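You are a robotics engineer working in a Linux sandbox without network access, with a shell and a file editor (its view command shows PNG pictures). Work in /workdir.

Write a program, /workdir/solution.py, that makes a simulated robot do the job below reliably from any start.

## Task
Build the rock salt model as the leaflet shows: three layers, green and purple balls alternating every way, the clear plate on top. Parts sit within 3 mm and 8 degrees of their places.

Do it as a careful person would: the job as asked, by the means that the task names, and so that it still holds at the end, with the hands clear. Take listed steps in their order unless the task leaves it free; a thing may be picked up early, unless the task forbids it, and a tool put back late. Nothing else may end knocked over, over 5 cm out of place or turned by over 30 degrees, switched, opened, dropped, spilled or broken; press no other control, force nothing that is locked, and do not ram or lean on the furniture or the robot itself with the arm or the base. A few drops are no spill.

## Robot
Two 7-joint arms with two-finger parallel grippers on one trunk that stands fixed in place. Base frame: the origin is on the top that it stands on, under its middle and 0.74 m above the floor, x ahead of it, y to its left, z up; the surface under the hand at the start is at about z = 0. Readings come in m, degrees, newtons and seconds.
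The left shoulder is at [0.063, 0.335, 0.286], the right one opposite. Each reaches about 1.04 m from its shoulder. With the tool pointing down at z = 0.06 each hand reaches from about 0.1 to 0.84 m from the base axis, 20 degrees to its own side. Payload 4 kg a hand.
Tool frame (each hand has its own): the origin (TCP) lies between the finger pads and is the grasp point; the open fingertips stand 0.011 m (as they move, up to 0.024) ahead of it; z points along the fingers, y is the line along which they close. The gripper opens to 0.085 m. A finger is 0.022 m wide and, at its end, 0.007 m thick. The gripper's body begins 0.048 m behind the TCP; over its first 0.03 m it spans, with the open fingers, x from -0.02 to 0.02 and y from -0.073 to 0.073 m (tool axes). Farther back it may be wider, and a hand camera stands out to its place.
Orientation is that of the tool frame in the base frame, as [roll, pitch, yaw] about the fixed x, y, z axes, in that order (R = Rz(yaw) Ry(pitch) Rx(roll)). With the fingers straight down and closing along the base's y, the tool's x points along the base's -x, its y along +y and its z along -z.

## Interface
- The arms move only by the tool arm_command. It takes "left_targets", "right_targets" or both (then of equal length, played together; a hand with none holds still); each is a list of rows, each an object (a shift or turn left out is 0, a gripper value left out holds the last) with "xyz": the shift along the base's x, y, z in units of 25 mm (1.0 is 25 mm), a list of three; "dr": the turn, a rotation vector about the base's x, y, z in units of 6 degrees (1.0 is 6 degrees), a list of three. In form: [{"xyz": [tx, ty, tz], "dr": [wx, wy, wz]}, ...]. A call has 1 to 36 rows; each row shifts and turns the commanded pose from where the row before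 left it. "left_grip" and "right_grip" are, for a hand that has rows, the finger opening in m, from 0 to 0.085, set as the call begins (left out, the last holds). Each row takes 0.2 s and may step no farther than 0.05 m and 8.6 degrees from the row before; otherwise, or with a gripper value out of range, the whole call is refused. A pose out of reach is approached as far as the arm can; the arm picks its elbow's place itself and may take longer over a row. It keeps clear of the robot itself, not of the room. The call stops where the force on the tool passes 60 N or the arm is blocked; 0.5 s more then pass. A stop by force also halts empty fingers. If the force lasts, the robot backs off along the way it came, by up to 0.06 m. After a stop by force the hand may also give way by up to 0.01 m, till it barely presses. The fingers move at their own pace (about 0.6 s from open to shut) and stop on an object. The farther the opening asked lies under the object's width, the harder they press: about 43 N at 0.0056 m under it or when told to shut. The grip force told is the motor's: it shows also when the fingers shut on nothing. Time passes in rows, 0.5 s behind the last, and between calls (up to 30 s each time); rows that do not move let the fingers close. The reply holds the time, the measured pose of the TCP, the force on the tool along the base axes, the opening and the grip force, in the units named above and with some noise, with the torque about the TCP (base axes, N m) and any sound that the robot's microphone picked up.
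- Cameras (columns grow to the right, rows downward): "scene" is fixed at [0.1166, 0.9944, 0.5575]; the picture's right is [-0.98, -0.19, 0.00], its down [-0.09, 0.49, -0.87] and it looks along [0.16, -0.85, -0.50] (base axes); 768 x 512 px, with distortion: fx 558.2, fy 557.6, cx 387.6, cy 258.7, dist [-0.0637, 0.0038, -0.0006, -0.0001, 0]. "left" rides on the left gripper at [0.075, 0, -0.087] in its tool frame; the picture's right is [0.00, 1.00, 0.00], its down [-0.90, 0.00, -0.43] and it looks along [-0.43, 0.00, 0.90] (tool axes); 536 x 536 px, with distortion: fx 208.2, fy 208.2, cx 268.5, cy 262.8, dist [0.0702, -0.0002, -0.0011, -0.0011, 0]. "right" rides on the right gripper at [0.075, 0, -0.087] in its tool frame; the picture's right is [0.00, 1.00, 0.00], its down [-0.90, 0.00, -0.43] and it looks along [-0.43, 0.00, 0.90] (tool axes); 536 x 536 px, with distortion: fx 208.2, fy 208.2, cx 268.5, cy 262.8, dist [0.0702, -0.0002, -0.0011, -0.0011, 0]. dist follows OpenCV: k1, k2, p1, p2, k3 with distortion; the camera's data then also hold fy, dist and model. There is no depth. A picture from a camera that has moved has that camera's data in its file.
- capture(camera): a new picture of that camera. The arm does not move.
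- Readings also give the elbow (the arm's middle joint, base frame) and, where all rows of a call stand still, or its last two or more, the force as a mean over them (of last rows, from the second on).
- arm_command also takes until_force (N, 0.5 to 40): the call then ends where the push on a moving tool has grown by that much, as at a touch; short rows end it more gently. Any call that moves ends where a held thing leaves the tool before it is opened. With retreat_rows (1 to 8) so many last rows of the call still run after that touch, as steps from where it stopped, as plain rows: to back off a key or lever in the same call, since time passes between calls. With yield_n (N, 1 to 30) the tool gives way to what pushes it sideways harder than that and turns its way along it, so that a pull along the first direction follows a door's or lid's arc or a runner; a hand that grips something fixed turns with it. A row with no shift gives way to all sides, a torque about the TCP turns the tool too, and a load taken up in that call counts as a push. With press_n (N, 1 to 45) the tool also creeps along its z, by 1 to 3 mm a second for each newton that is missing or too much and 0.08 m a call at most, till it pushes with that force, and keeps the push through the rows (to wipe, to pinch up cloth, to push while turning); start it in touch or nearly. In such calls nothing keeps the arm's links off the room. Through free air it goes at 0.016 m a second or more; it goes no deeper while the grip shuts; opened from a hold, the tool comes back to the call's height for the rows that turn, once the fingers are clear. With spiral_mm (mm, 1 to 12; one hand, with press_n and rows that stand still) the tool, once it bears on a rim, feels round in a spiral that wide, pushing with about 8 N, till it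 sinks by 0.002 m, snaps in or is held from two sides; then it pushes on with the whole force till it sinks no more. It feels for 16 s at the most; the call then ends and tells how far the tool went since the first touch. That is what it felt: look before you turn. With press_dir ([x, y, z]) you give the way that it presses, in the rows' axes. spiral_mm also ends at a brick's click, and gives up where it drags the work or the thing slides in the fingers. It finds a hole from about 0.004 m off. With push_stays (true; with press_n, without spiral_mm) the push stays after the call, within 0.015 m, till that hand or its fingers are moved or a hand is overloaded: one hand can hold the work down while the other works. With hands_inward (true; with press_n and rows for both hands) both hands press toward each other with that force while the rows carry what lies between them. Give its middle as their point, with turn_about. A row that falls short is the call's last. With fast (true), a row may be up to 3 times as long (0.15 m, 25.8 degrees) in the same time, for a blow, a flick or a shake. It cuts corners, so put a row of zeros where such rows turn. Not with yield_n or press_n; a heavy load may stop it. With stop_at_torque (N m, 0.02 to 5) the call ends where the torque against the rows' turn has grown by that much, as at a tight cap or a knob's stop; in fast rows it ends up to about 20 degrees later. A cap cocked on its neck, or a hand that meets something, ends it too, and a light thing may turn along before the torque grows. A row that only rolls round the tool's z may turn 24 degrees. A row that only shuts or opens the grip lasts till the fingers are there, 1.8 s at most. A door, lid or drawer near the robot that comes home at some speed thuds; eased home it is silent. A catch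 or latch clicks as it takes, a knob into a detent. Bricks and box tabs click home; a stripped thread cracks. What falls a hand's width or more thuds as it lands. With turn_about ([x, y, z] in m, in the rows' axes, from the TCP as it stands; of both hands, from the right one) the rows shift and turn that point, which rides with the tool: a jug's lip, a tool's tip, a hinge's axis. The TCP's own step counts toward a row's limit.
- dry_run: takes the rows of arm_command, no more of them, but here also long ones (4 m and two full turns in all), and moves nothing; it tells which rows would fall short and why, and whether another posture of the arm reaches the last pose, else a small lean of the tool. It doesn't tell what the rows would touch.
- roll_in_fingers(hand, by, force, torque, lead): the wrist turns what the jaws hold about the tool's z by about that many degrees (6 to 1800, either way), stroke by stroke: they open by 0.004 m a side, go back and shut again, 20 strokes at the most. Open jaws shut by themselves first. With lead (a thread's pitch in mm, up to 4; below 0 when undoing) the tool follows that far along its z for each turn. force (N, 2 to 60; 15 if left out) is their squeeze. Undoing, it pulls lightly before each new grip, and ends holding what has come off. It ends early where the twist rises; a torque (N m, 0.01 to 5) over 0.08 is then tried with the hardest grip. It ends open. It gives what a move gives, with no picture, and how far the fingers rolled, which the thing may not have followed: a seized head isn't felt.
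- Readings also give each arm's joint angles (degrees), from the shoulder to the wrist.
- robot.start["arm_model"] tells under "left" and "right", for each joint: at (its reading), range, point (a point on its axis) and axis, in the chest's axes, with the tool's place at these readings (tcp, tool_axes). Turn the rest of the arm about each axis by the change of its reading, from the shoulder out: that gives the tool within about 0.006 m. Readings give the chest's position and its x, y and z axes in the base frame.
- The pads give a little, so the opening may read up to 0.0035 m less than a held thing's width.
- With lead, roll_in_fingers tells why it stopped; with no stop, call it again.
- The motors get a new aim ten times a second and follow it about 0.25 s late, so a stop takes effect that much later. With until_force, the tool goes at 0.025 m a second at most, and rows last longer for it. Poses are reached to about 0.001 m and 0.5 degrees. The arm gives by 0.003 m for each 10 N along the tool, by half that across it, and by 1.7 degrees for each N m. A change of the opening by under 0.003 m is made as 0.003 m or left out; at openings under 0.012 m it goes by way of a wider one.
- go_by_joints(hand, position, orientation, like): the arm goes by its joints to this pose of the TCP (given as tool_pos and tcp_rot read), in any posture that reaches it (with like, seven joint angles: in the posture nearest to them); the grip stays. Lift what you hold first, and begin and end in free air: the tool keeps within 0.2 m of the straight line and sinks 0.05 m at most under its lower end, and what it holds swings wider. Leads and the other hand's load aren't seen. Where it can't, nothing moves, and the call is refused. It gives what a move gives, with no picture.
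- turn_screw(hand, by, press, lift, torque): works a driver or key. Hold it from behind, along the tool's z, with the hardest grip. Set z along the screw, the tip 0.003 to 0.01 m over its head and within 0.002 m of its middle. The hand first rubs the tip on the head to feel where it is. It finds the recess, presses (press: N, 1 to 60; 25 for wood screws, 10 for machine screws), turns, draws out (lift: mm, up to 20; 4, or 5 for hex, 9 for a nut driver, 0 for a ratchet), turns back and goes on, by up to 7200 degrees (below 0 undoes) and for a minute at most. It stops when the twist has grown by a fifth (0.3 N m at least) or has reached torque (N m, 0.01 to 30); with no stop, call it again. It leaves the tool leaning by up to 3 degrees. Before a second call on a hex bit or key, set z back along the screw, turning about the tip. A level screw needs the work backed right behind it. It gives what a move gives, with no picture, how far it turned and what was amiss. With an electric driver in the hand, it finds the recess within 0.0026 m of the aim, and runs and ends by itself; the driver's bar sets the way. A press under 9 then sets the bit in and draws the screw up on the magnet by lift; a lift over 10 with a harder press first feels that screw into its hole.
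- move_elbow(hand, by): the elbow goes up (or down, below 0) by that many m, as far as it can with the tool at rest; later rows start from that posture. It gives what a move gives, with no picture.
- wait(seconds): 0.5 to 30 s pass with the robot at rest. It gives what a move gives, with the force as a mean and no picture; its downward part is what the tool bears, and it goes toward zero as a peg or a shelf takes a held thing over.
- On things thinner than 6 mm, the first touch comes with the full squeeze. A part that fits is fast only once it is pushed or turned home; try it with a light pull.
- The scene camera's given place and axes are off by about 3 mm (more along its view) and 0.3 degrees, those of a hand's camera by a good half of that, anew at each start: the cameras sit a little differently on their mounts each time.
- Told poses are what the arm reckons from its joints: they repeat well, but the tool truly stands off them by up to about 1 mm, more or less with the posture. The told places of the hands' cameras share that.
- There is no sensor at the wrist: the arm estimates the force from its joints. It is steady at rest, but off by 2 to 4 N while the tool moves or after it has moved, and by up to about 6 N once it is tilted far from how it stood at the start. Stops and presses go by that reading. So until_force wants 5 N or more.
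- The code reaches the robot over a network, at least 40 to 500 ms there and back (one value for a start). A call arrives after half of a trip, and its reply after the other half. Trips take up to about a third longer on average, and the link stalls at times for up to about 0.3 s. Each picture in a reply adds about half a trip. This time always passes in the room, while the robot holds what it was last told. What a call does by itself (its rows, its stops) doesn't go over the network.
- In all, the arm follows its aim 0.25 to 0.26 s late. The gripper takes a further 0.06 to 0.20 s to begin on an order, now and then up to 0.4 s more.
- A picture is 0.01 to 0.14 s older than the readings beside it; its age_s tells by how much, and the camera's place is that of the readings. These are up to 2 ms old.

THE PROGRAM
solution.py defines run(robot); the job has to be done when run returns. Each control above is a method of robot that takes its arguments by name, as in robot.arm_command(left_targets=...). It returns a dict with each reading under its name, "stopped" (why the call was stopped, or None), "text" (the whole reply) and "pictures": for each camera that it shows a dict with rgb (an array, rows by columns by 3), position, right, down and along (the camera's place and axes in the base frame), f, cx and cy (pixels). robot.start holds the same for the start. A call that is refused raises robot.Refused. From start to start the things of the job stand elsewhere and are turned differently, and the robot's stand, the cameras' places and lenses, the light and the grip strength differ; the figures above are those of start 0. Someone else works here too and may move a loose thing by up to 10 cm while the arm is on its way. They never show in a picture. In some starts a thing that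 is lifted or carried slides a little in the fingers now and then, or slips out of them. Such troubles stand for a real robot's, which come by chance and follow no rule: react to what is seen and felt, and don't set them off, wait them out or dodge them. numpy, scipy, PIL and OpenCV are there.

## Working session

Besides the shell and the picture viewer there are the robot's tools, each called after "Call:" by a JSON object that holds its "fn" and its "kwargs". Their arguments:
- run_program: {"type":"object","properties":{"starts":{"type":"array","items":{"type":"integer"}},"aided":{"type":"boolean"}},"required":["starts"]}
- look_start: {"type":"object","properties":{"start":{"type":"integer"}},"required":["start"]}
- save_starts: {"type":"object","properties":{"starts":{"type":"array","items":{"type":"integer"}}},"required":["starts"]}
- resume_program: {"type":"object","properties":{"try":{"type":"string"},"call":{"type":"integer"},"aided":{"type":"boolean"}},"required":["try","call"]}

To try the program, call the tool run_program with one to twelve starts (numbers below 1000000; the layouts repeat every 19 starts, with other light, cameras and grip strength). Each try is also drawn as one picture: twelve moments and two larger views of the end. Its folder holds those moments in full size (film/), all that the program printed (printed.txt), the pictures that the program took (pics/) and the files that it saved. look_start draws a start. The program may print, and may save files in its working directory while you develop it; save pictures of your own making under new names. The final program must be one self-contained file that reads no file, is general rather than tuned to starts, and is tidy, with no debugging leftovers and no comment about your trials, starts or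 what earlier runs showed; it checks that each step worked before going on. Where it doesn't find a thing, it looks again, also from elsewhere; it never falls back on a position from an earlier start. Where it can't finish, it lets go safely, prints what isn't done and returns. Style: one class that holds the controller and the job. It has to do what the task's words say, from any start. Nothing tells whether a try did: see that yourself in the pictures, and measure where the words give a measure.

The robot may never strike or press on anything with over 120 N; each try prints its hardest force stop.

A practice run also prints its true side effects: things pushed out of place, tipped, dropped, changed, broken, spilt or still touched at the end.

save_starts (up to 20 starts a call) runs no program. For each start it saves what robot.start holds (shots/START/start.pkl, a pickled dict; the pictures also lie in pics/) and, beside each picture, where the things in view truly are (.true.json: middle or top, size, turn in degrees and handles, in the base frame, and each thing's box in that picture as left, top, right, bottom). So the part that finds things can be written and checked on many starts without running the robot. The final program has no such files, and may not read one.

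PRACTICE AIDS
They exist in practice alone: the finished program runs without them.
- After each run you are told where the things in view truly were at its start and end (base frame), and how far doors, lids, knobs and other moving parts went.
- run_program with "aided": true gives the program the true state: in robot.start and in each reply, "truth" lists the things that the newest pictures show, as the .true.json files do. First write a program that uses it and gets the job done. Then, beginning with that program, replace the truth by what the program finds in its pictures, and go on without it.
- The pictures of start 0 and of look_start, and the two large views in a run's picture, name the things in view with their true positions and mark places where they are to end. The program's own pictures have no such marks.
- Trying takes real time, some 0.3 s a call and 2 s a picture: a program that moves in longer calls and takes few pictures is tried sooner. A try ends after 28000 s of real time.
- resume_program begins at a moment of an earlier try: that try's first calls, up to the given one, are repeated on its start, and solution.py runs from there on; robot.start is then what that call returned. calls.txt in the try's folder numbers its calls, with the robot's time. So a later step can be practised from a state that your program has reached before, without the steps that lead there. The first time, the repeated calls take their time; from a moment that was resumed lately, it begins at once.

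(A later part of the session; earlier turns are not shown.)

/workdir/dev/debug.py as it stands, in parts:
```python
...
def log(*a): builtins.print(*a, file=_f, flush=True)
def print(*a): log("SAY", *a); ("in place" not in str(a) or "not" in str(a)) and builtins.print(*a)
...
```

```bash
cd /workdir && sed -n '626,656p;686,696p' runs/008_start29/log.txt | cut -c1-250 | sed 's/stopped in row/row/; s/the force on the tool changed.*/force/'
```

```text
  #398 t698 l c 13 [0.4474 0.4433 0.0299 -82.5 -26.0 0.0000] err [-0.   0.8  0.5] [ 0.2 -0.2  0. ] F [-2.4, -2.6, 0.4] w 0.0433 J [153 -50 140 116  72  60  20] de 0.15 
  #399 pic 112
measure True {kind=green centre=[0.4466 0.4495 0.0160] ax=[ 0.15 -0.99  0.  ]} true-est [1.4 1.5 0. ] tilt 90
  #400 t699 l m 1 [0.4475 0.4427 0.0299 -82.5 -26.0 0.0000] err [-0.1 -0.3 -0.8] [-0.3 -0.2  0. ] F [-1.1, -1.0, -0.3] w 0.0433 J [153 -50 140 116  72  60  20] de 0.15 
  #401 t700 l m 1 [0.4474 0.4424 0.0291 -82.8 -26.2 0.0000] err [0.1 0.1 0. ] [0. 0. 0.] F [-1.1, -0.9, -0.3] w 0.0316 J [153 -50 140 116  72  60  20] de 0.15 
hold {kind=green centre=[-0.0005 0.0000 0.0148] ax=[ 0.9  -0.03 -0.44]}
  #402 t701 l m 2 [0.4475 0.4425 0.0491 -82.8 -26.2 0.0000] err [-0.5 -0.3  0.7] [0.  0.1 0. ] F [-0.9, -2.0, -0.8] w 0.0316 J [152 -48 138 116  69  61  23] de 0.15 
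  #403 t703 l m 6 [0.4470 0.4422 0.2300 -82.8 -26.1 0.0000] err [0.3 0.4 0. ] [-0.  -0.   0.1] F [-1.5, -1.5, -0.3] w 0.0316 J [142 -28 125 105  48  77  48] de 0.12 
plan_install None
plan_put_down {yaw=260.000 rest=0 pose=[0.4521 -0.4371 0.0285 -100.0 63.6 1.5]}
  #404 t707 l m 25 [0.4521 -0.4371 0.2300 -100.0 63.6 1.5] err [ 86.1 350.2  -0.7] [  7.1 -36.7  -0.9] F [-0.9, 0.7, 0.4] w 0.0316 J [176 -64  93  74  54  70  25] de 0.32 FAIL None
  #405 t708 l m 10 [0.4521 -0.4371 0.2300 -100.0 63.6 1.5] err [ 86.1 349.   -1. ] [  7.1 -36.4  -0.5] F [0.3, 2.4, -0.2] w 0.0316 J [175 -65  92  74  55  70  24] de 0.32 FAIL None
  #406 pic 113
held {kind=green centre=[-0.0017 0.0002 0.0161] ax=[ 0.9  -0.03 -0.44]} sh 1.00 n 32 true-est [ 1.  -0.1  1.1] tilt 37
base True {centre=[0.3338 0.0626 0.0000] yaw=90.814}
plan_put_down {yaw=260.000 rest=0 pose=[0.4524 -0.4365 0.0302 -100.0 63.6 1.5]}
  #407 t710 l m 11 [0.4524 -0.4365 0.2300 -100.0 63.6 1.5] err [ 85.5 347.1  -0.1] [  7.1 -36.   -0.9] F [-0.1, 2.1, 0.1] w 0.0316 J [175 -66  90  74  56  71  24] de 0.33 FAIL None
  #408 t711 l m 11 [0.4524 -0.4365 0.1002 -100.0 63.6 1.5] err [ 85.7 344.5 128.5] [  7.1 -35.7  -0.5] F [-1.9, 2.0, 1.1] w 0.0316 J [175 -66  90  74  57  70  24] de 0.34 FAIL None
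  #409 t712 l m 1 [0.5381 -0.0921 0.2300 -92.9 27.9 0.9721] err [-0.2  0.2  0.7] [0.  0.  0.1] F [-0.8, 1.2, -0.6] w 0.0316 J [175 -65  91  74  56  69  24] de 0.26 
plan_put_down {yaw=260.000 rest=0 pose=[0.4524 -0.4065 0.0302 -100.0 63.6 1.5]}
  #410 t712 l m 9 [0.4524 -0.4065 0.2300 -100.0 63.6 1.5] err [ 86.2 314.    0.4] [  7.2 -35.6  -0.5] F [-0.3, 2.3, 0.1] w 0.0316 J [176 -64  93  74  54  68  25] de 0.31 FAIL None
  #411 t713 l m 9 [0.4524 -0.4065 0.2300 -100.0 63.6 1.5] err [ 86.9 311.8   0.6] [  7.7 -34.9  -0.5] F [-0.6, 0.1, -0.7] w 0.0316 J [175 -63  95  74  52  66  25] de 0.31 FAIL None
  #412 pic 114
held {kind=green centre=[-0.0018 0.0003 0.0166] ax=[ 0.9  -0.03 -0.44]} sh 1.00 n 33 true-est [1.  0.1 1.8] tilt 35
base False {centre=[0.3338 0.0626 0.0000] yaw=90.814}
plan_put_down {yaw=260.000 rest=0 pose=[0.4525 -0.4061 0.0305 -100.0 63.6 1.5]}
  #413 t716 l m 10 [0.4525 -0.4061 0.2300 -100.0 63.6 1.5] err [ 84.6 303.9   1. ] [  7.7 -33.5  -0.5] F [-0.4, 1.4, 0.5] w 0.0316 J [175 -67  89  75  58  68  22] de 0.32 FAIL None
  #414 t717 l m 10 [0.4525 -0.4061 0.1005 -100.0 63.6 1.5] err [ 81.8 295.2 127.1] [  7.3 -32.1  -0.2] F [-1.0, -0.1, -0.2] w 0.0316 J [175 -67  90  76  58  66  22] de 0.33 FAIL None
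  #415 t718 l m 1 [0.5343 -0.1110 0.2300 -92.7 31.5 1.4] err [ 0.2 -0.3 -0.4] [-0.1 -0.  -0.1] F [-1.0, 0.5, 0.1] w 0.0316 J [175 -67  90  76  57  66  22] de 0.27 
plan_put_down {yaw=260.000 rest=0 pose=[0.4225 -0.4361 0.0305 -100.0 63.6 1.5]}
  #416 t718 l m 10 [0.4225 -0.4361 0.2300 -100.0 63.6 1.5] err [111.2 323.9  -0.3] [  7.3 -32.1  -0.2] F [-0.3, 1.1, -0.2] w 0.0316 J [176 -66  92  76  55  64  24] de 0.33 FAIL None
  #434 t736 l m 9 [0.3368 -0.3778 0.2300 -120.0 63.6 1.5] err [186.9 243.8   0.6] [ 27.  -28.1   0.3] F [-1.0, 1.0, -0.9] w 0.0316 J [175 -67  92  78  56  59  22] de 0.32 FAIL None
  #435 t737 l m 9 [0.3368 -0.3778 0.2300 -120.0 63.6 1.5] err [186.3 242.4   0.7] [ 26.9 -27.8   0.6] F [-1.6, 0.5, 0.3] w 0.0316 J [175 -66  92  79  56  58  22] de 0.32 FAIL None
  #436 pic 118
held {kind=green centre=[-0.0013 0.0002 0.0168] ax=[ 0.9  -0.03 -0.44]} sh 1.00 n 33 true-est [1.  0.1 1.7] tilt 28
base False {centre=[0.3338 0.0626 0.0000] yaw=90.814}
plan_put_down {yaw=240.000 rest=0 pose=[0.3372 -0.3775 0.0302 -120.0 63.6 1.5]}
  #437 t740 l m 9 [0.3372 -0.3775 0.2300 -120.0 63.6 1.5] err [184.3 240.4   0.6] [ 26.5 -27.4   0.3] F [0.9, 2.1, -1.2] w 0.0316 J [175 -67  91  79  56  59  23] de 0.33 FAIL None
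  #438 t741 l m 10 [0.3372 -0.3775 0.1002 -120.0 63.6 1.5] err [183.9 237.9 129.3] [ 26.5 -27.    0.6] F [1.1, 2.7, 1.0] w 0.0316 J [175 -67  92  79  56  58  22] de 0.33 FAIL None
  #439 t742 l m 1 [0.5211 -0.1396 0.2295 -93.5 36.6 2.2] err [ 0.   0.  -0.1] [0. 0. 0.] F [1.1, 2.7, 1.1] w 0.0433 J [175 -67  92  79  56  58  22] de 0.28 
  #440 t743 l m 1 [0.5211 -0.1396 0.2300 -93.5 36.6 2.2] err [-0.2 -0.2  0.4] [0. 0. 0.] F [0.4, 3.2, 0.7] w 0.0433 J [175 -67  91  79  56  58  22] de 0.28 
PICK {part={kind=green centre=[0.5209 -0.1485 0.2152] ax=[-0.03 -0.45  0.89]} hand=right pose=[0.5209 -0.1485 0.2272 330.0 0.0000 0.0000] cost=0.435} [3 3 2 3]
```

```bash
cd /workdir && awk 'NR>=500 && NR<=626' runs/008_start29/log.txt | grep -v "^base\|pic \|^hold\|^shows" | sed 's/err.* w / /; s/{part=//; s/stopped in row/row/; s/the force on the tool changed.*/force/' | grep -v " m 1 " | cut -c1-170
```

```text
measure True {kind=purple centre=[0.3310 -0.3021 0.0220] ax=[0. 0. 1.]} true-est [ 2.  -0.9 -0. ] tilt 0
  #318 t547 r c 13 [0.3328 -0.3031 0.0338 -30.0 -10.0 0.0000]  0.0332 J [ 13  34  18 131 -31  30   2] de 0.05 
measure True {kind=purple centre=[0.3308 -0.3017 0.0220] ax=[0. 0. 1.]} true-est [ 2.2 -1.3 -0. ] tilt 0
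  #322 t551 r m 2 [0.3332 -0.3027 0.0540 -29.6 -9.6 0.0986]  0.0209 J [ 15  30  21 130 -28  33  -1] de 0.05 
  #323 t553 r m 6 [0.3325 -0.3028 0.2300 -29.6 -9.6 0.0986]  0.0209 J [ 25   7  29 116  -8  67 -22] de 0.02 
plan_install {kind=purple rod=3 turn=300 pose=[0.3586 0.0872 0.1430 29.5 -9.6 0.0986]}
  #324 t557 r m 12 [0.3586 0.0872 0.2150 29.5 -9.6 0.0986]  0.0209 J [ 55  38   7  70  -8  81 -18] de 0.01 
held {kind=purple centre=[-0.0007 0.0005 0.0104] ax=[-0.17 -0.   -0.99]} sh 0.78 n 18 true-est [ 0.8 -0.  -1.7] tilt 0
  #327 t562 r c 19 [0.3580 0.0861 0.1412 29.2 -9.6 0.0986]  0.0209 J [ 55  42   6  77  -8  70 -18] de 0.01 
thread [0. 0. 0.]
  #330 t566 r m 3 [0.3579 0.0861 0.1717 29.0 -9.5 -0.1973]  0.0332 J [ 55  40   6  75  -8  74 -19] de 0.01 
  #331 t567 r m 2 [0.3579 0.0861 0.2300 29.0 -9.5 -0.1973]  0.0332 J [ 55  37   6  69  -7  83 -20] de 0.01 
  #332 t568 r m 2 [0.4016 0.1103 0.2300 29.0 -9.5 -0.1973]  0.0848 J [ 53  44   6  55  -7  90 -18] de 0.01 
SAY purple: in place
PICK {kind=green centre=[0.1577 0.3837 0.0160] ax=[-0.95 -0.2   0.25]} hand=left pose=[0.1676 0.3858 0.0315 12.0 -33.0 0.0000] cost=3.633} [3 3 2 3]
  #334 t573 r m 20 [0.3900 -0.5600 0.3400 -35.0 0.0000 0.0000]  0.0848 J [ -3  14  43  87 -10  82  11] de 0.05 
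  #335 t576 l m 8 [0.2022 0.3932 0.2300 12.0 -33.0 0.0000]  0.0428 J [107 -22 114 121  15  84 -16] de 0.12 
measure True {kind=green centre=[0.1631 0.3851 0.0220] ax=[0. 0. 1.]} true-est [ 1.9  0.9 -0. ] tilt 0
PICK {kind=green centre=[0.1631 0.3851 0.0220] ax=[0. 0. 1.]} hand=left pose=[0.1700 0.3833 0.0317 345.0 -36.0 0.0000] cost=1.768} [3 3 2 3]
  #337 t580 l m 4 [0.2069 0.3734 0.2300 -15.0 -36.0 0.0000]  0.0428 J [125 -27 110 122  21  88 -15] de 0.15 
measure True {kind=green centre=[0.1627 0.3853 0.0220] ax=[0. 0. 1.]} true-est [2.3 0.7 0. ] tilt 0
  #339 t584 l m 5 [0.2064 0.3736 0.0843 -15.0 -36.0 0.0000]  0.0428 J [141 -47 128 131  39  66 -32] de 0.19 
measure True {kind=green centre=[0.1628 0.3855 0.0220] ax=[0. 0. 1.]} true-est [ 2.2  0.5 -0. ] tilt 0
  #342 t589 l c 14 [0.1696 0.3836 0.0317 -15.0 -36.0 0.0000]  0.0428 J [143 -54 136 139  51  55 -41] de 0.19 
measure True {kind=green centre=[0.1634 0.3855 0.0220] ax=[0. 0. 1.]} true-est [1.6 0.5 0. ] tilt 0
  #346 t593 l m 2 [0.1701 0.3838 0.0523 -15.1 -36.1 0.0808]  0.0312 J [141 -50 133 138  47  58 -38] de 0.19 
  #347 t595 l m 6 [0.1705 0.3840 0.2300 -15.1 -36.1 0.0808]  0.0312 J [116 -21 106 128  19  85  -9] de 0.12 
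plan_install None
plan_put_down {yaw=320.000 rest=0 pose=[0.3353 0.4455 0.0318 -40.0 -36.1 0.0808]}
  #348 t597 l m 5 [0.3353 0.4455 0.2300 -40.0 -36.1 0.0808]  0.0312 J [135 -39 113 106  42  99   2] de 0.19 
held {kind=green centre=[0.0012 -0.0001 0.0118] ax=[-0.95  0.01 -0.3 ]} sh 0.79 n 23 true-est [ 1.   0.2 -0.1] tilt 1
plan_put_down None
plan_put_down None
  #350 t604 l m 23 [0.3000 0.4700 0.3300 110.0 0.0000 0.0000]  0.0312 J [ 82  11 127 107  -9  80 -63] de 0.09 
  #351 t605 l m 3 [0.3010 0.4710 0.2300 110.0 0.0000 0.0000]  0.0312 J [ 81  -1 114 122   1  58 -78] de 0.00 
  #352 t606 l m 4 [0.3010 0.4710 0.1100 110.0 0.0000 0.0000]  0.0312 J [ 106  -22  130  134   31   34 -110] de 0.10 
  #353 t610 l c 13 [0.3010 0.4710 0.0480 110.0 0.0000 0.0000]  0.0312 J [ 121  -31  148  138   48   21 -124] de 0.09 
  #354 t611 l c 4 [0.3010 0.4710 0.0400 110.0 0.0000 0.0000]  0.0312 J [ 122  -32  150  138   49   21 -125] de 0.09 
  #356 t614 l m 4 [0.3014 0.4722 0.0804 110.0 -0.2000 0.3000]  0.0433 J [ 112  -27  137  136   38   30 -116] de 0.10 
  #357 t616 l m 5 [0.3010 0.4718 0.2300 110.0 -0.1000 0.2000]  0.0433 J [ 78  -2 111 122   2  58 -78] de 0.00 
  #358 t617 l m 4 [0.3000 0.4700 0.3300 110.0 0.0000 0.0000]  0.0853 J [ 78  12 125 107 -10  80 -61] de 0.10 
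  #360 t622 l m 16 [0.3300 0.2700 0.3300 0.0000 0.0000 0.0000]  0.0853 J [120  13 124 108 -11  80   7] de 0.10 
  #362 t626 l m 15 [0.2800 0.1000 0.3300 -100.0 0.0000 0.0000]  0.0853 J [148   1 106 102  -1  78  58] de 0.02 
  #364 t631 l m 20 [0.3900 0.5600 0.3400 35.0 0.0000 0.0000]  0.0853 J [117 -14 148  87   7  81  -4] de 0.03 
  #365 t634 r m 11 [0.3000 -0.4700 0.3300 -110.0 0.0000 0.0000]  0.0848 J [ 12  -6  39 107   4  78 -84] de 0.03 
  #367 t638 r m 16 [0.3300 -0.2700 0.3300 0.0000 0.0000 0.0000]  0.0848 J [ 39  -6  24 107   2  78 -16] de 0.02 
  #369 t643 r m 15 [0.2800 -0.1000 0.3300 100.0 0.0000 0.0000]  0.0848 J [ 55   1   9 101   0  78  54] de 0.00 
SURVEY {centre=[0.4580 0.1300 0.0000] yaw=0.000} {centre=[0.3332 0.0624 0.0000] yaw=89.288} {centre=[0.2426 -0.1319 0.0000] yaw=90.246} {centre=[0.2454 0.2879 0.0000] yaw
    {kind=green centre=[0.3086 0.4358 0.0160] ax=[-0.3   0.79  0.53]}
    {kind=plate centre=[0.0487 -0.1897 -0.0000] ax=[-0. -0.  1.]} 
 {'left': array([-0.    ,  0.0002,  0.001 ,  0.0036, -0.0008, -0.0019]), 'right': array([ 0.0031,  0.0005, -0.0006, -0.0009, -0.0018, -0.0008])}
PICK {kind=green centre=[0.3086 0.4358 0.0160] ax=[-0.3   0.79  0.53]} hand=left pose=[0.3110 0.4295 0.0299 290.6 -26.0 0.0000] cost=2.872} [3 3 2 3]
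  #371 t653 r m 20 [0.3900 -0.5600 0.3400 -35.0 0.0000 0.0000]  0.0848 J [  8  18  59  88 -15  84  17] de 0.09 
  #372 t657 l m 16 [0.3210 0.4028 0.2300 -69.4 -26.0 0.0000]  0.0433 J [140 -13 125 120  34  72  37] de 0.06 
measure True {kind=green centre=[0.3086 0.4367 0.0160] ax=[-0.29  0.86  0.42]} true-est [1.4 0.3 0. ] tilt 120
  #374 t660 l m 5 [0.3201 0.4033 0.0884 -71.0 -26.0 0.0000]  0.0433 J [154 -34 137 132  57  56   9] de 0.13 
measure True {kind=green centre=[0.3085 0.4368 0.0160] ax=[-0.28  0.81  0.51]} true-est [1.5 0.2 0. ] tilt 120
  #377 t665 l c 14 [0.3107 0.4303 0.0299 -70.9 -26.0 0.0000]  0.0433 J [153 -45 141 136  74  52  -5] de 0.15 
measure True {kind=green centre=[0.3088 0.4361 0.0160] ax=[-0.31  0.81  0.51]} true-est [1.2 0.9 0. ] tilt 120
  #382 t670 l m 2 [0.3111 0.4291 0.0498 -71.0 -26.2 -0.0897]  0.0312 J [152 -42 139 136  69  54   0] de 0.14 
  #383 t672 l m 6 [0.3109 0.4287 0.2300 -71.0 -26.1 -0.0898]  0.0312 J [128 -11 118 123  35  70  42] de 0.06 
plan_install None
plan_put_down {yaw=280.000 rest=1 pose=[0.4499 0.4507 0.0311 -81.6 4.2 0.0000]}
  #384 t674 l m 5 [0.4499 0.4507 0.2300 -81.6 4.2 0.0000]  0.0312 J [113 -31 115 100  25  68  76] de 0.15 
held {kind=green centre=[-0.0017 0.0003 0.0171] ax=[ 1.   -0.03  0.07]} sh 0.94 n 29 true-est [ 1.5 -0.1  0.8] tilt 90
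plan_put_down {yaw=280.000 rest=1 pose=[0.4504 0.4496 0.0327 -81.6 4.2 0.0000]}
  #387 t678 l m 4 [0.4504 0.4496 0.1027 -81.6 4.2 0.0000]  0.0312 J [122 -41 127 111  38  49  67] de 0.16 
  #388 t682 l c 13 [0.4504 0.4496 0.0407 -81.6 4.2 0.0000]  0.0312 J [127 -47 134 114  45  40  62] de 0.16 
  #389 t683 l c 4 [0.4504 0.4496 0.0327 -81.6 4.2 0.0000]  0.0312 J [127 -48 135 114  46  39  62] de 0.16 
  #391 t686 l m 4 [0.4499 0.4534 0.0728 -81.8 4.3 -0.0997]  0.0433 J [124 -44 130 112  41  45  66] de 0.16 
  #392 t688 l m 5 [0.4501 0.4534 0.2300 -81.8 4.3 0.0000]  0.0433 J [113 -30 115 100  25  67  77] de 0.14 
PICK {kind=green centre=[0.4500 0.4508 0.0157] ax=[ 0.17 -0.99  0.  ]} hand=left pose=[0.4512 0.4441 0.0296 -80.3 -26.0 0.0000] cost=2.406} [3 3 2 3]
  #393 t690 l m 5 [0.4560 0.4160 0.2300 -80.3 -26.0 0.0000]  0.0433 J [149 -29 130 102  46  79  45] de 0.11 
measure True {kind=green centre=[0.4467 0.4501 0.0160] ax=[ 0.18 -0.98 -0.  ]} true-est [1.3 0.9 0. ] tilt 90
  #395 t693 l m 5 [0.4531 0.4154 0.0884 -79.4 -26.0 0.0000]  0.0433 J [156 -43 139 111  59  64  27] de 0.13 
measure True {kind=green centre=[0.4465 0.4501 0.0160] ax=[ 0.13 -0.99 -0.  ]} true-est [1.5 0.9 0. ] tilt 90
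  #398 t698 l c 13 [0.4474 0.4433 0.0299 -82.5 -26.0 0.0000]  0.0433 J [153 -50 140 116  72  60  20] de 0.15 
```

```bash
cd /workdir && awk 'NR>=800' runs/008_start29/log.txt | grep -v "^base\|pic \|^shows" | sed 's/{part=//; s/stopped in row/row/; s/the force on the tool changed.*/force/' | grep -v " m 1 " | grep -A42 -m1 "kind=plate.*hand" | cut -c1-215
```

```text
PICK {kind=plate centre=[0.0487 -0.1897 -0.0000] ax=[-0. -0.  1.]} hand=left pose=[0.0487 -0.1897 0.0355 30.0 0.0000 0.0000] cost=0.351} [3 3 3 3]
  #592 t948 l m 12 [0.0487 -0.1897 0.2300 30.0 0.0000 0.0000] err [320.7 217.2   0.1] [-74.9   0.2  -0.4] F [-1.3, 0.6, 1.9] w 0.0293 J [175 -50  90  97  50  85 -46] de 0.41 FAIL None
  #593 t949 l m 12 [0.0487 -0.1897 0.2300 30.0 0.0000 0.0000] err [319.9 215.5   1. ] [-74.4   0.2  -0.4] F [-2.2, 0.8, -0.6] w 0.0293 J [176 -49  91  97  49  84 -46] de 0.40 FAIL None
GIVE WAY
PICK {kind=plate centre=[0.0487 -0.1897 -0.0000] ax=[-0. -0.  1.]} hand=left pose=[0.0487 -0.1897 0.0320 345.0 0.0000 0.0000] cost=0.552} [3 3 3 3]
  #595 t950 l m 12 [0.0487 -0.1897 0.2300 -15.0 0.0000 0.0000] err [319.1 214.9   1.1] [-28.9   0.7  -0.4] F [-0.5, 0.6, 1.2] w 0.0293 J [175 -49  91  97  50  84 -46] de 0.40 FAIL None
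  #596 t951 l m 11 [0.0487 -0.1897 0.2300 -15.0 0.0000 0.0000] err [318.4 214.1   1.1] [-28.9   0.7  -0.4] F [-0.4, 0.8, 1.2] w 0.0293 J [176 -49  91  97  50  84 -46] de 0.40 FAIL None
GIVE WAY
PICK {kind=plate centre=[0.0487 -0.1897 -0.0000] ax=[-0. -0.  1.]} hand=left pose=[0.0487 -0.1897 0.0355 150.0 0.0000 0.0000] cost=0.750} [3 3 3 3]
  #598 t953 l m 24 [0.0487 -0.1897 0.2300 -210.0 0.0000 0.0000] err [317.8 213.5   2.2] [165.6   0.7  -1. ] F [-1.1, 2.5, 0.5] w 0.0293 J [175 -49  91  97  49  84 -46] de 0.40 FAIL None
  #599 t954 l m 24 [0.0487 -0.1897 0.2300 -210.0 0.0000 0.0000] err [317.2 212.9   3. ] [164.7   1.   -1. ] F [0.1, 1.2, -0.4] w 0.0293 J [175 -49  90  97  49  83 -45] de 0.41 FAIL None
GIVE WAY
PICK {kind=plate centre=[0.0487 -0.1897 -0.0000] ax=[-0. -0.  1.]} hand=left pose=[0.0487 -0.1897 0.0320 210.0 0.0000 0.0000] cost=0.963} [3 3 3 3]
  #601 t955 l m 15 [0.0487 -0.1897 0.2300 -150.0 0.0000 0.0000] err [316.  211.6   2.8] [104.2   1.5  -1. ] F [0.5, 0.5, -0.4] w 0.0293 J [175 -49  90  98  50  83 -45] de 0.40 FAIL None
  #602 t956 l m 15 [0.0487 -0.1897 0.2300 -150.0 0.0000 0.0000] err [315.4 210.3   3.6] [103.7   1.5  -1. ] F [-0.7, -0.5, -0.7] w 0.0293 J [175 -49  90  98  50  83 -45] de 0.40 FAIL None
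GIVE WAY
PICK {kind=plate centre=[0.0487 -0.1897 -0.0000] ax=[-0. -0.  1.]} hand=left pose=[0.0487 -0.1897 0.0355 120.0 0.0000 0.0000] cost=1.236} [3 3 3 3]
  #604 t958 l m 28 [0.0487 -0.1897 0.2300 -240.0 0.0000 0.0000] err [314.3 209.3   4.3] [-167.1    1.8   -1. ] F [-0.1, 0.6, 0.9] w 0.0293 J [175 -48  91  98  49  82 -44] de 0.40 FAIL None
  #605 t959 l m 28 [0.0487 -0.1897 0.2300 -240.0 0.0000 0.0000] err [314.6 208.3   4.1] [-168.     1.8   -1.1] F [-0.7, 1.8, 1.6] w 0.0293 J [175 -48  91  98  49  82 -43] de 0.40 FAIL None
GIVE WAY
PICK {kind=plate centre=[0.0487 -0.1897 -0.0000] ax=[-0. -0.  1.]} hand=left pose=[0.0487 -0.1897 0.0355 30.0 0.0000 0.0000] cost=1.600} [3 3 3 3]
  #607 t960 l m 12 [0.0487 -0.1897 0.2300 30.0 0.0000 0.0000] err [313.5 208.    4.7] [-77.5   1.8  -1. ] F [0.1, 1.6, 2.5] w 0.0293 J [176 -48  92  98  48  82 -43] de 0.40 FAIL None
  #608 t961 l m 12 [0.0487 -0.1897 0.2300 30.0 0.0000 0.0000] err [312.9 207.2   5. ] [-77.5   1.8  -1.1] F [0.8, 2.5, 1.1] w 0.0293 J [176 -48  92  98  48  82 -43] de 0.40 FAIL None
GIVE WAY
PICK {kind=plate centre=[0.0487 -0.1897 -0.0000] ax=[-0. -0.  1.]} hand=left pose=[0.0487 -0.1897 0.0320 345.0 0.0000 0.0000] cost=1.802} [3 3 3 3]
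  #610 t963 l m 11 [0.0487 -0.1897 0.2300 -15.0 0.0000 0.0000] err [311.9 206.6   4.9] [-32.    2.3  -1. ] F [0.4, 1.1, 1.5] w 0.0293 J [175 -47  91  98  49  81 -44] de 0.40 FAIL None
  #611 t964 l m 11 [0.0487 -0.1897 0.2300 -15.0 0.0000 0.0000] err [311.3 205.7   4.9] [-32.    2.3  -1.1] F [-0.5, 0.8, 1.5] w 0.0293 J [176 -47  91  98  48  81 -44] de 0.39 FAIL None
GIVE WAY
PICK {kind=plate centre=[0.0487 -0.1897 -0.0000] ax=[-0. -0.  1.]} hand=left pose=[0.0487 -0.1897 0.0355 150.0 0.0000 0.0000] cost=1.993} [3 3 3 3]
  #613 t965 l m 24 [0.0487 -0.1897 0.2300 -210.0 0.0000 0.0000] err [310.6 205.3   6. ] [162.5   2.3  -1. ] F [-0.8, 2.0, 2.7] w 0.0293 J [176 -47  91  98  48  81 -43] de 0.39 FAIL None
  #614 t966 l m 24 [0.0487 -0.1897 0.2300 -210.0 0.0000 0.0000] err [310.4 204.    5.9] [161.9   2.8  -1.6] F [0.0, 2.2, 3.4] w 0.0293 J [175 -48  91  99  49  80 -43] de 0.40 FAIL None
GIVE WAY
PICK {kind=plate centre=[0.0487 -0.1897 -0.0000] ax=[-0. -0.  1.]} hand=left pose=[0.0487 -0.1897 0.0320 210.0 0.0000 0.0000] cost=2.207} [3 3 3 3]
  #616 t968 l m 15 [0.0487 -0.1897 0.2300 -150.0 0.0000 0.0000] err [309.2 203.    6.6] [101.4   2.8  -1.5] F [-1.2, 1.2, 0.0] w 0.0293 J [175 -48  91  98  49  81 -43] de 0.40 FAIL None
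  #617 t969 l m 15 [0.0487 -0.1897 0.2300 -150.0 0.0000 0.0000] err [308.5 202.2   6.6] [100.9   2.8  -1.5] F [-1.4, 0.3, 0.6] w 0.0293 J [175 -48  91  98  49  81 -42] de 0.40 FAIL None
GIVE WAY
PICK {kind=plate centre=[0.0487 -0.1897 -0.0000] ax=[-0. -0.  1.]} hand=left pose=[0.0487 -0.1897 0.0355 120.0 0.0000 0.0000] cost=2.486} [3 3 3 3]
  #619 t970 l m 28 [0.0487 -0.1897 0.2300 -240.0 0.0000 0.0000] err [307.8 201.8   7.5] [-170.1    3.3   -1.4] F [-1.4, 0.0, 0.7] w 0.0293 J [175 -47  91  99  48  80 -41] de 0.39 FAIL None
  #620 t971 l m 28 [0.0487 -0.1897 0.2300 -240.0 0.0000 0.0000] err [307.2 200.5   7.3] [-170.6    3.3   -1.5] F [-1.2, 0.2, 0.4] w 0.0293 J [175 -47  91  99  48  80 -41] de 0.39 FAIL None
GIVE WAY
PICK {kind=plate centre=[0.0487 -0.1897 -0.0000] ax=[-0. -0.  1.]} hand=left pose=[0.0487 -0.1897 0.0355 30.0 0.0000 0.0000] cost=2.850} [3 3 3 3]
  #622 t973 l m 12 [0.0487 -0.1897 0.2300 30.0 0.0000 0.0000] err [306.4 199.6   8. ] [-80.6   3.3  -1.4] F [-0.5, -0.4, 1.7] w 0.0293 J [176 -47  91  99  48  80 -41] de 0.39 FAIL None
  #623 t974 l m 12 [0.0487 -0.1897 0.2300 30.0 0.0000 0.0000] err [305.6 199.1   8.5] [-80.1   3.8  -1.4] F [-0.4, -0.5, 1.1] w 0.0293 J [175 -46  91  99  48  79 -42] de 0.39 FAIL None
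```

```bash
cd /workdir && cat > dev/gw.py <<'EOF'
import sys,glob,re
for f in sorted(glob.glob('/workdir/runs/%s*/log.txt'%sys.argv[1])):
    if any(x in f for x in sys.argv[2:]): continue
    L=open(f).read().split('\n'); pick=None; pic=0
    for i,l in enumerate(L):
        if l.startswith('PICK'): pick=l; start=i
        m=re.search(r'pic (\d+)',l); pic=m[1] if m else pic
        if l.startswith('GIVE'):
            prev=[x for x in L[start+1:i] if x.startswith('measure') or 'FAIL' in x or 'SAY' in x]
            p=re.search(r'kind=(\w+) centre=\[(.*?)\] ax=(\[.*?\])} hand=(\w).*pose=\[\S+ \S+ \S+ (\S+ \S+).*cost=(\S+)}',pick)
            last=prev[-1] if prev else ''
            last=re.sub(r'\{kind=\w+ centre=|\[[-\d. ]+\] err| F .*? w|stopped in row|the force on the tool changed.*','',last)
            print(f.split('/')[-2][9:],'p'+str(pic),p[1][:3],p[2],p[4],p[5],p[6],'| n=%d'%len(prev),last[:125])
EOF
python dev/gw.py 008 start29
```

```text
19 p56 gre 0.3515 -0.2406 0.0220 l 330.0 0.0000 0.179 | n=2 measure False [0.3499 -0.2402 0.0220] ax=[0. 0. 1.]} true-est [-61.9  13.2  -0. ] tilt 0
19 p87 gre 0.2779 0.5410 0.0220 l 285.0 -20.0 1.923 | n=3   #295 t505 l c 14  [ 0.6 -0.7  2.4] [ 0.  -0.2  0. ] 0.0436 J [ -1  36  29 140  41   5  59] de 0.09 FAIL  15 (left hand): 
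20 p50 gre 0.2758 0.0512 0.0220 l 15.0 0.0000 0.297 | n=2 measure False [0.2741 0.0549 0.0220] ax=[0. 0. 1.]} true-est [-58.1   8.1   0. ] tilt 0
24 p86 gre 0.1544 0.3618 0.0220 l 0.0000 -36.0 1.736 | n=2 measure True [0.1451 0.3620 0.0160] ax=[-0.95 -0.05  0.32]} true-est [8.9 1.  6. ] tilt 0
24 p89 gre 0.1532 0.3618 0.0220 l 30.0 -36.0 1.766 | n=2 measure False [0.1538 0.3621 0.0220] ax=[0. 0. 1.]} true-est [ 0.2  0.9 -0. ] tilt 0
26 p30 pur 0.2052 -0.2691 0.0220 l 30.0 0.0000 0.573 | n=2   #93 t225 l m 1  [ 4.3 18.1  2.8] [0.1 0.  0.1] 0.0337 J [  67   45  -21   55   15   82 -114] de 0.06 FAIL None
26 p31 pur 0.2052 -0.2691 0.0220 l 0.0000 0.0000 0.756 | n=2   #100 t255 l m 1  [ 1.4 10.9  2.6] [ 0.6 -0.1 -0.4] 0.0332 J [ 66  46 -26  54  18  83 -87] de 0.06 FAIL None
26 p32 pur 0.2052 -0.2691 0.0220 l 330.0 0.0000 0.939 | n=2   #107 t285 l m 1  [ 1.3 10.4  1.5] [ 1.  -0.  -0.1] 0.0332 J [ 65  47 -28  53  21  84 -58] de 0.07 FAIL None
26 p86 pur 0.1451 0.2840 0.0220 r 345.0 -10.0 1.490 | n=4   #296 t681 r m 5  [ -0.7  -0.3 -39.4] [-0.2 -0.   0.3] 0.0332 J [ 75  48  -4  56  -8  76 -90] de 0.02 FAIL None
27 p61 pur 0.1935 -0.3373 0.0220 l 30.0 0.0000 0.765 | n=2   #203 t403 l m 3  [17.2 80.3  9.6] [ 0.7 -0.1  0. ] 0.0332 J [  66   47  -25   52   18   84 -116] de 0.14 FAIL None
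27 p68 pur 0.1935 -0.3373 0.0220 l 0.0000 0.0000 0.948 | n=2   #231 t465 l m 2  [11.9 52.5  7.2] [2.  0.2 0.2] 0.0328 J [ 68  52 -26  42  20  89 -88] de 0.10 FAIL None
27 p76 gre 0.1757 0.3870 0.0220 l 15.0 -28.0 1.686 | n=2 measure True [0.1726 0.3864 0.0160] ax=[-0.94 -0.25  0.23]} true-est [6.4 0.6 6. ] tilt 0
27 p90 gre 0.1778 0.3878 0.0220 l 45.0 -28.0 1.596 | n=3 measure True [0.1694 0.3795 0.0160] ax=[-0.54 -0.48  0.69]} true-est [9.6 7.5 6. ] tilt 0
30 p54 pur 0.2818 -0.2431 0.0220 l 315.0 0.0000 0.122 | n=2   #177 t429 l m 9  [ 86.4 271.5   0.5] [ 1.4  0.  -0.1] 0.0328 J [176 -47  94  97  48  82 -45] de 0.35 FAIL None
30 p54 pur 0.2818 -0.2431 0.0220 l 345.0 0.0000 0.276 | n=2   #180 t434 l m 9  [ 87.7 269.2   1.3] [-28.1   0.5  -0.3] 0.0328 J [176 -47  94  97  48  82 -45] de 0.35 FAIL None
30 p54 pur 0.2818 -0.2431 0.0220 l 285.0 0.0000 0.429 | n=2   #183 t440 l m 9  [ 89.4 267.5   2.7] [32.4  1.  -0.5] 0.0328 J [175 -47  94  97  48  82 -45] de 0.35 FAIL None
30 p54 pur 0.2818 -0.2431 0.0220 l 15.0 0.0000 0.607 | n=2   #186 t446 l m 9  [ 90.7 264.8   3.9] [-57.1   1.4  -0.7] 0.0328 J [175 -47  94  97  48  81 -46] de 0.35 FAIL None
30 p55 pur 0.2818 -0.2431 0.0220 l 45.0 0.0000 0.781 | n=2   #191 t461 l m 13  [325.6 336.2  -0.3] [0.3 0.4 0. ] 0.0328 J [ 176  -65   91   59   68  102 -101] de 0.42 FAIL None
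30 p55 pur 0.2818 -0.2431 0.0220 l 165.0 0.0000 1.032 | n=2   #194 t466 l m 34  [312.3 324.4   0.8] [-129.2    0.3   -0.5] 0.0328 J [176 -65  89  61  68 102 -95] de 0.42 FAIL None
31 p62 gre 0.2578 -0.2283 0.0220 l 330.0 0.0000 0.130 | n=3   #208 t376 l c 13  [-0.   0.4 10.3] [0.  0.  0.1] 0.0431 J [ 66  54  -9  72   9  55 -46] de 0.03 FAIL  13 (left hand): 
31 p88 gre 0.2463 0.3497 0.0220 r 90.0 10.0 1.193 | n=2 measure False [0.2454 0.3497 0.0220] ax=[0. 0. 1.]} true-est [-99.4  -5.7  -6. ] tilt 90
31 p91 gre 0.1464 0.3425 0.0160 l 12.4 -33.0 3.079 | n=2 measure False [0.1474 0.3432 0.0160] ax=[-0.97 -0.24  0.  ]} true-est [-1.4  0.8  0. ] tilt 90
31 p93 gre 0.1474 0.3432 0.0160 l 13.8 -33.0 3.323 | n=2 measure False [0.1472 0.3428 0.0160] ax=[-0.97 -0.25  0.04]} true-est [-1.2  1.2  0. ] tilt 90
31 p95 gre 0.1472 0.3428 0.0160 l 14.3 -33.0 3.974 | n=2 measure False [0.1478 0.3433 0.0160] ax=[0.97 0.24 0.04]} true-est [-1.8  0.7  0. ] tilt 90
31 p97 gre 0.1478 0.3433 0.0160 l 13.6 -33.0 4.621 | n=2 measure False [0.1477 0.3432 0.0160] ax=[-0.97 -0.25  0.04]} true-est [-1.7  0.8  0. ] tilt 90
31 p99 gre 0.1477 0.3432 0.0160 l 14.3 -33.0 5.271 | n=2 measure False [0.1472 0.3428 0.0160] ax=[-0.97 -0.25  0.01]} true-est [-1.2  1.2  0. ] tilt 90
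31 p101 gre 0.1472 0.3428 0.0160 l 14.2 -33.0 5.924 | n=2 measure False [0.1478 0.3433 0.0160] ax=[0.97 0.24 0.04]} true-est [-1.8  0.7  0. ] tilt 90
31 p103 gre 0.1478 0.3433 0.0160 l 14.2 -33.0 6.571 | n=2 measure False [0.1476 0.3433 0.0160] ax=[-0.97 -0.24  0.01]} true-est [-1.6  0.7  0. ] tilt 90
31 p105 gre 0.1476 0.3433 0.0160 l 14.0 -33.0 7.222 | n=2 measure False [0.1474 0.3435 0.0160] ax=[-0.97 -0.24  0.01]} true-est [-1.4  0.5  0. ] tilt 90
31 p107 gre 0.1474 0.3435 0.0160 l 14.0 -33.0 7.872 | n=2 measure False [0.1473 0.3429 0.0160] ax=[-0.97 -0.24  0.01]} true-est [-1.3  1.1  0. ] tilt 90
31 p109 gre 0.1473 0.3429 0.0160 l 14.0 -33.0 8.523 | n=2 measure False [0.1481 0.3435 0.0160] ax=[-0.97 -0.24 -0.  ]} true-est [-2.1  0.5  0. ] tilt 90
31 p111 gre 0.1481 0.3435 0.0160 l 14.2 -33.0 9.169 | n=2 measure False [0.1477 0.3434 0.0160] ax=[-0.97 -0.25 -0.02]} true-est [-1.7  0.6  0. ] tilt 90
```

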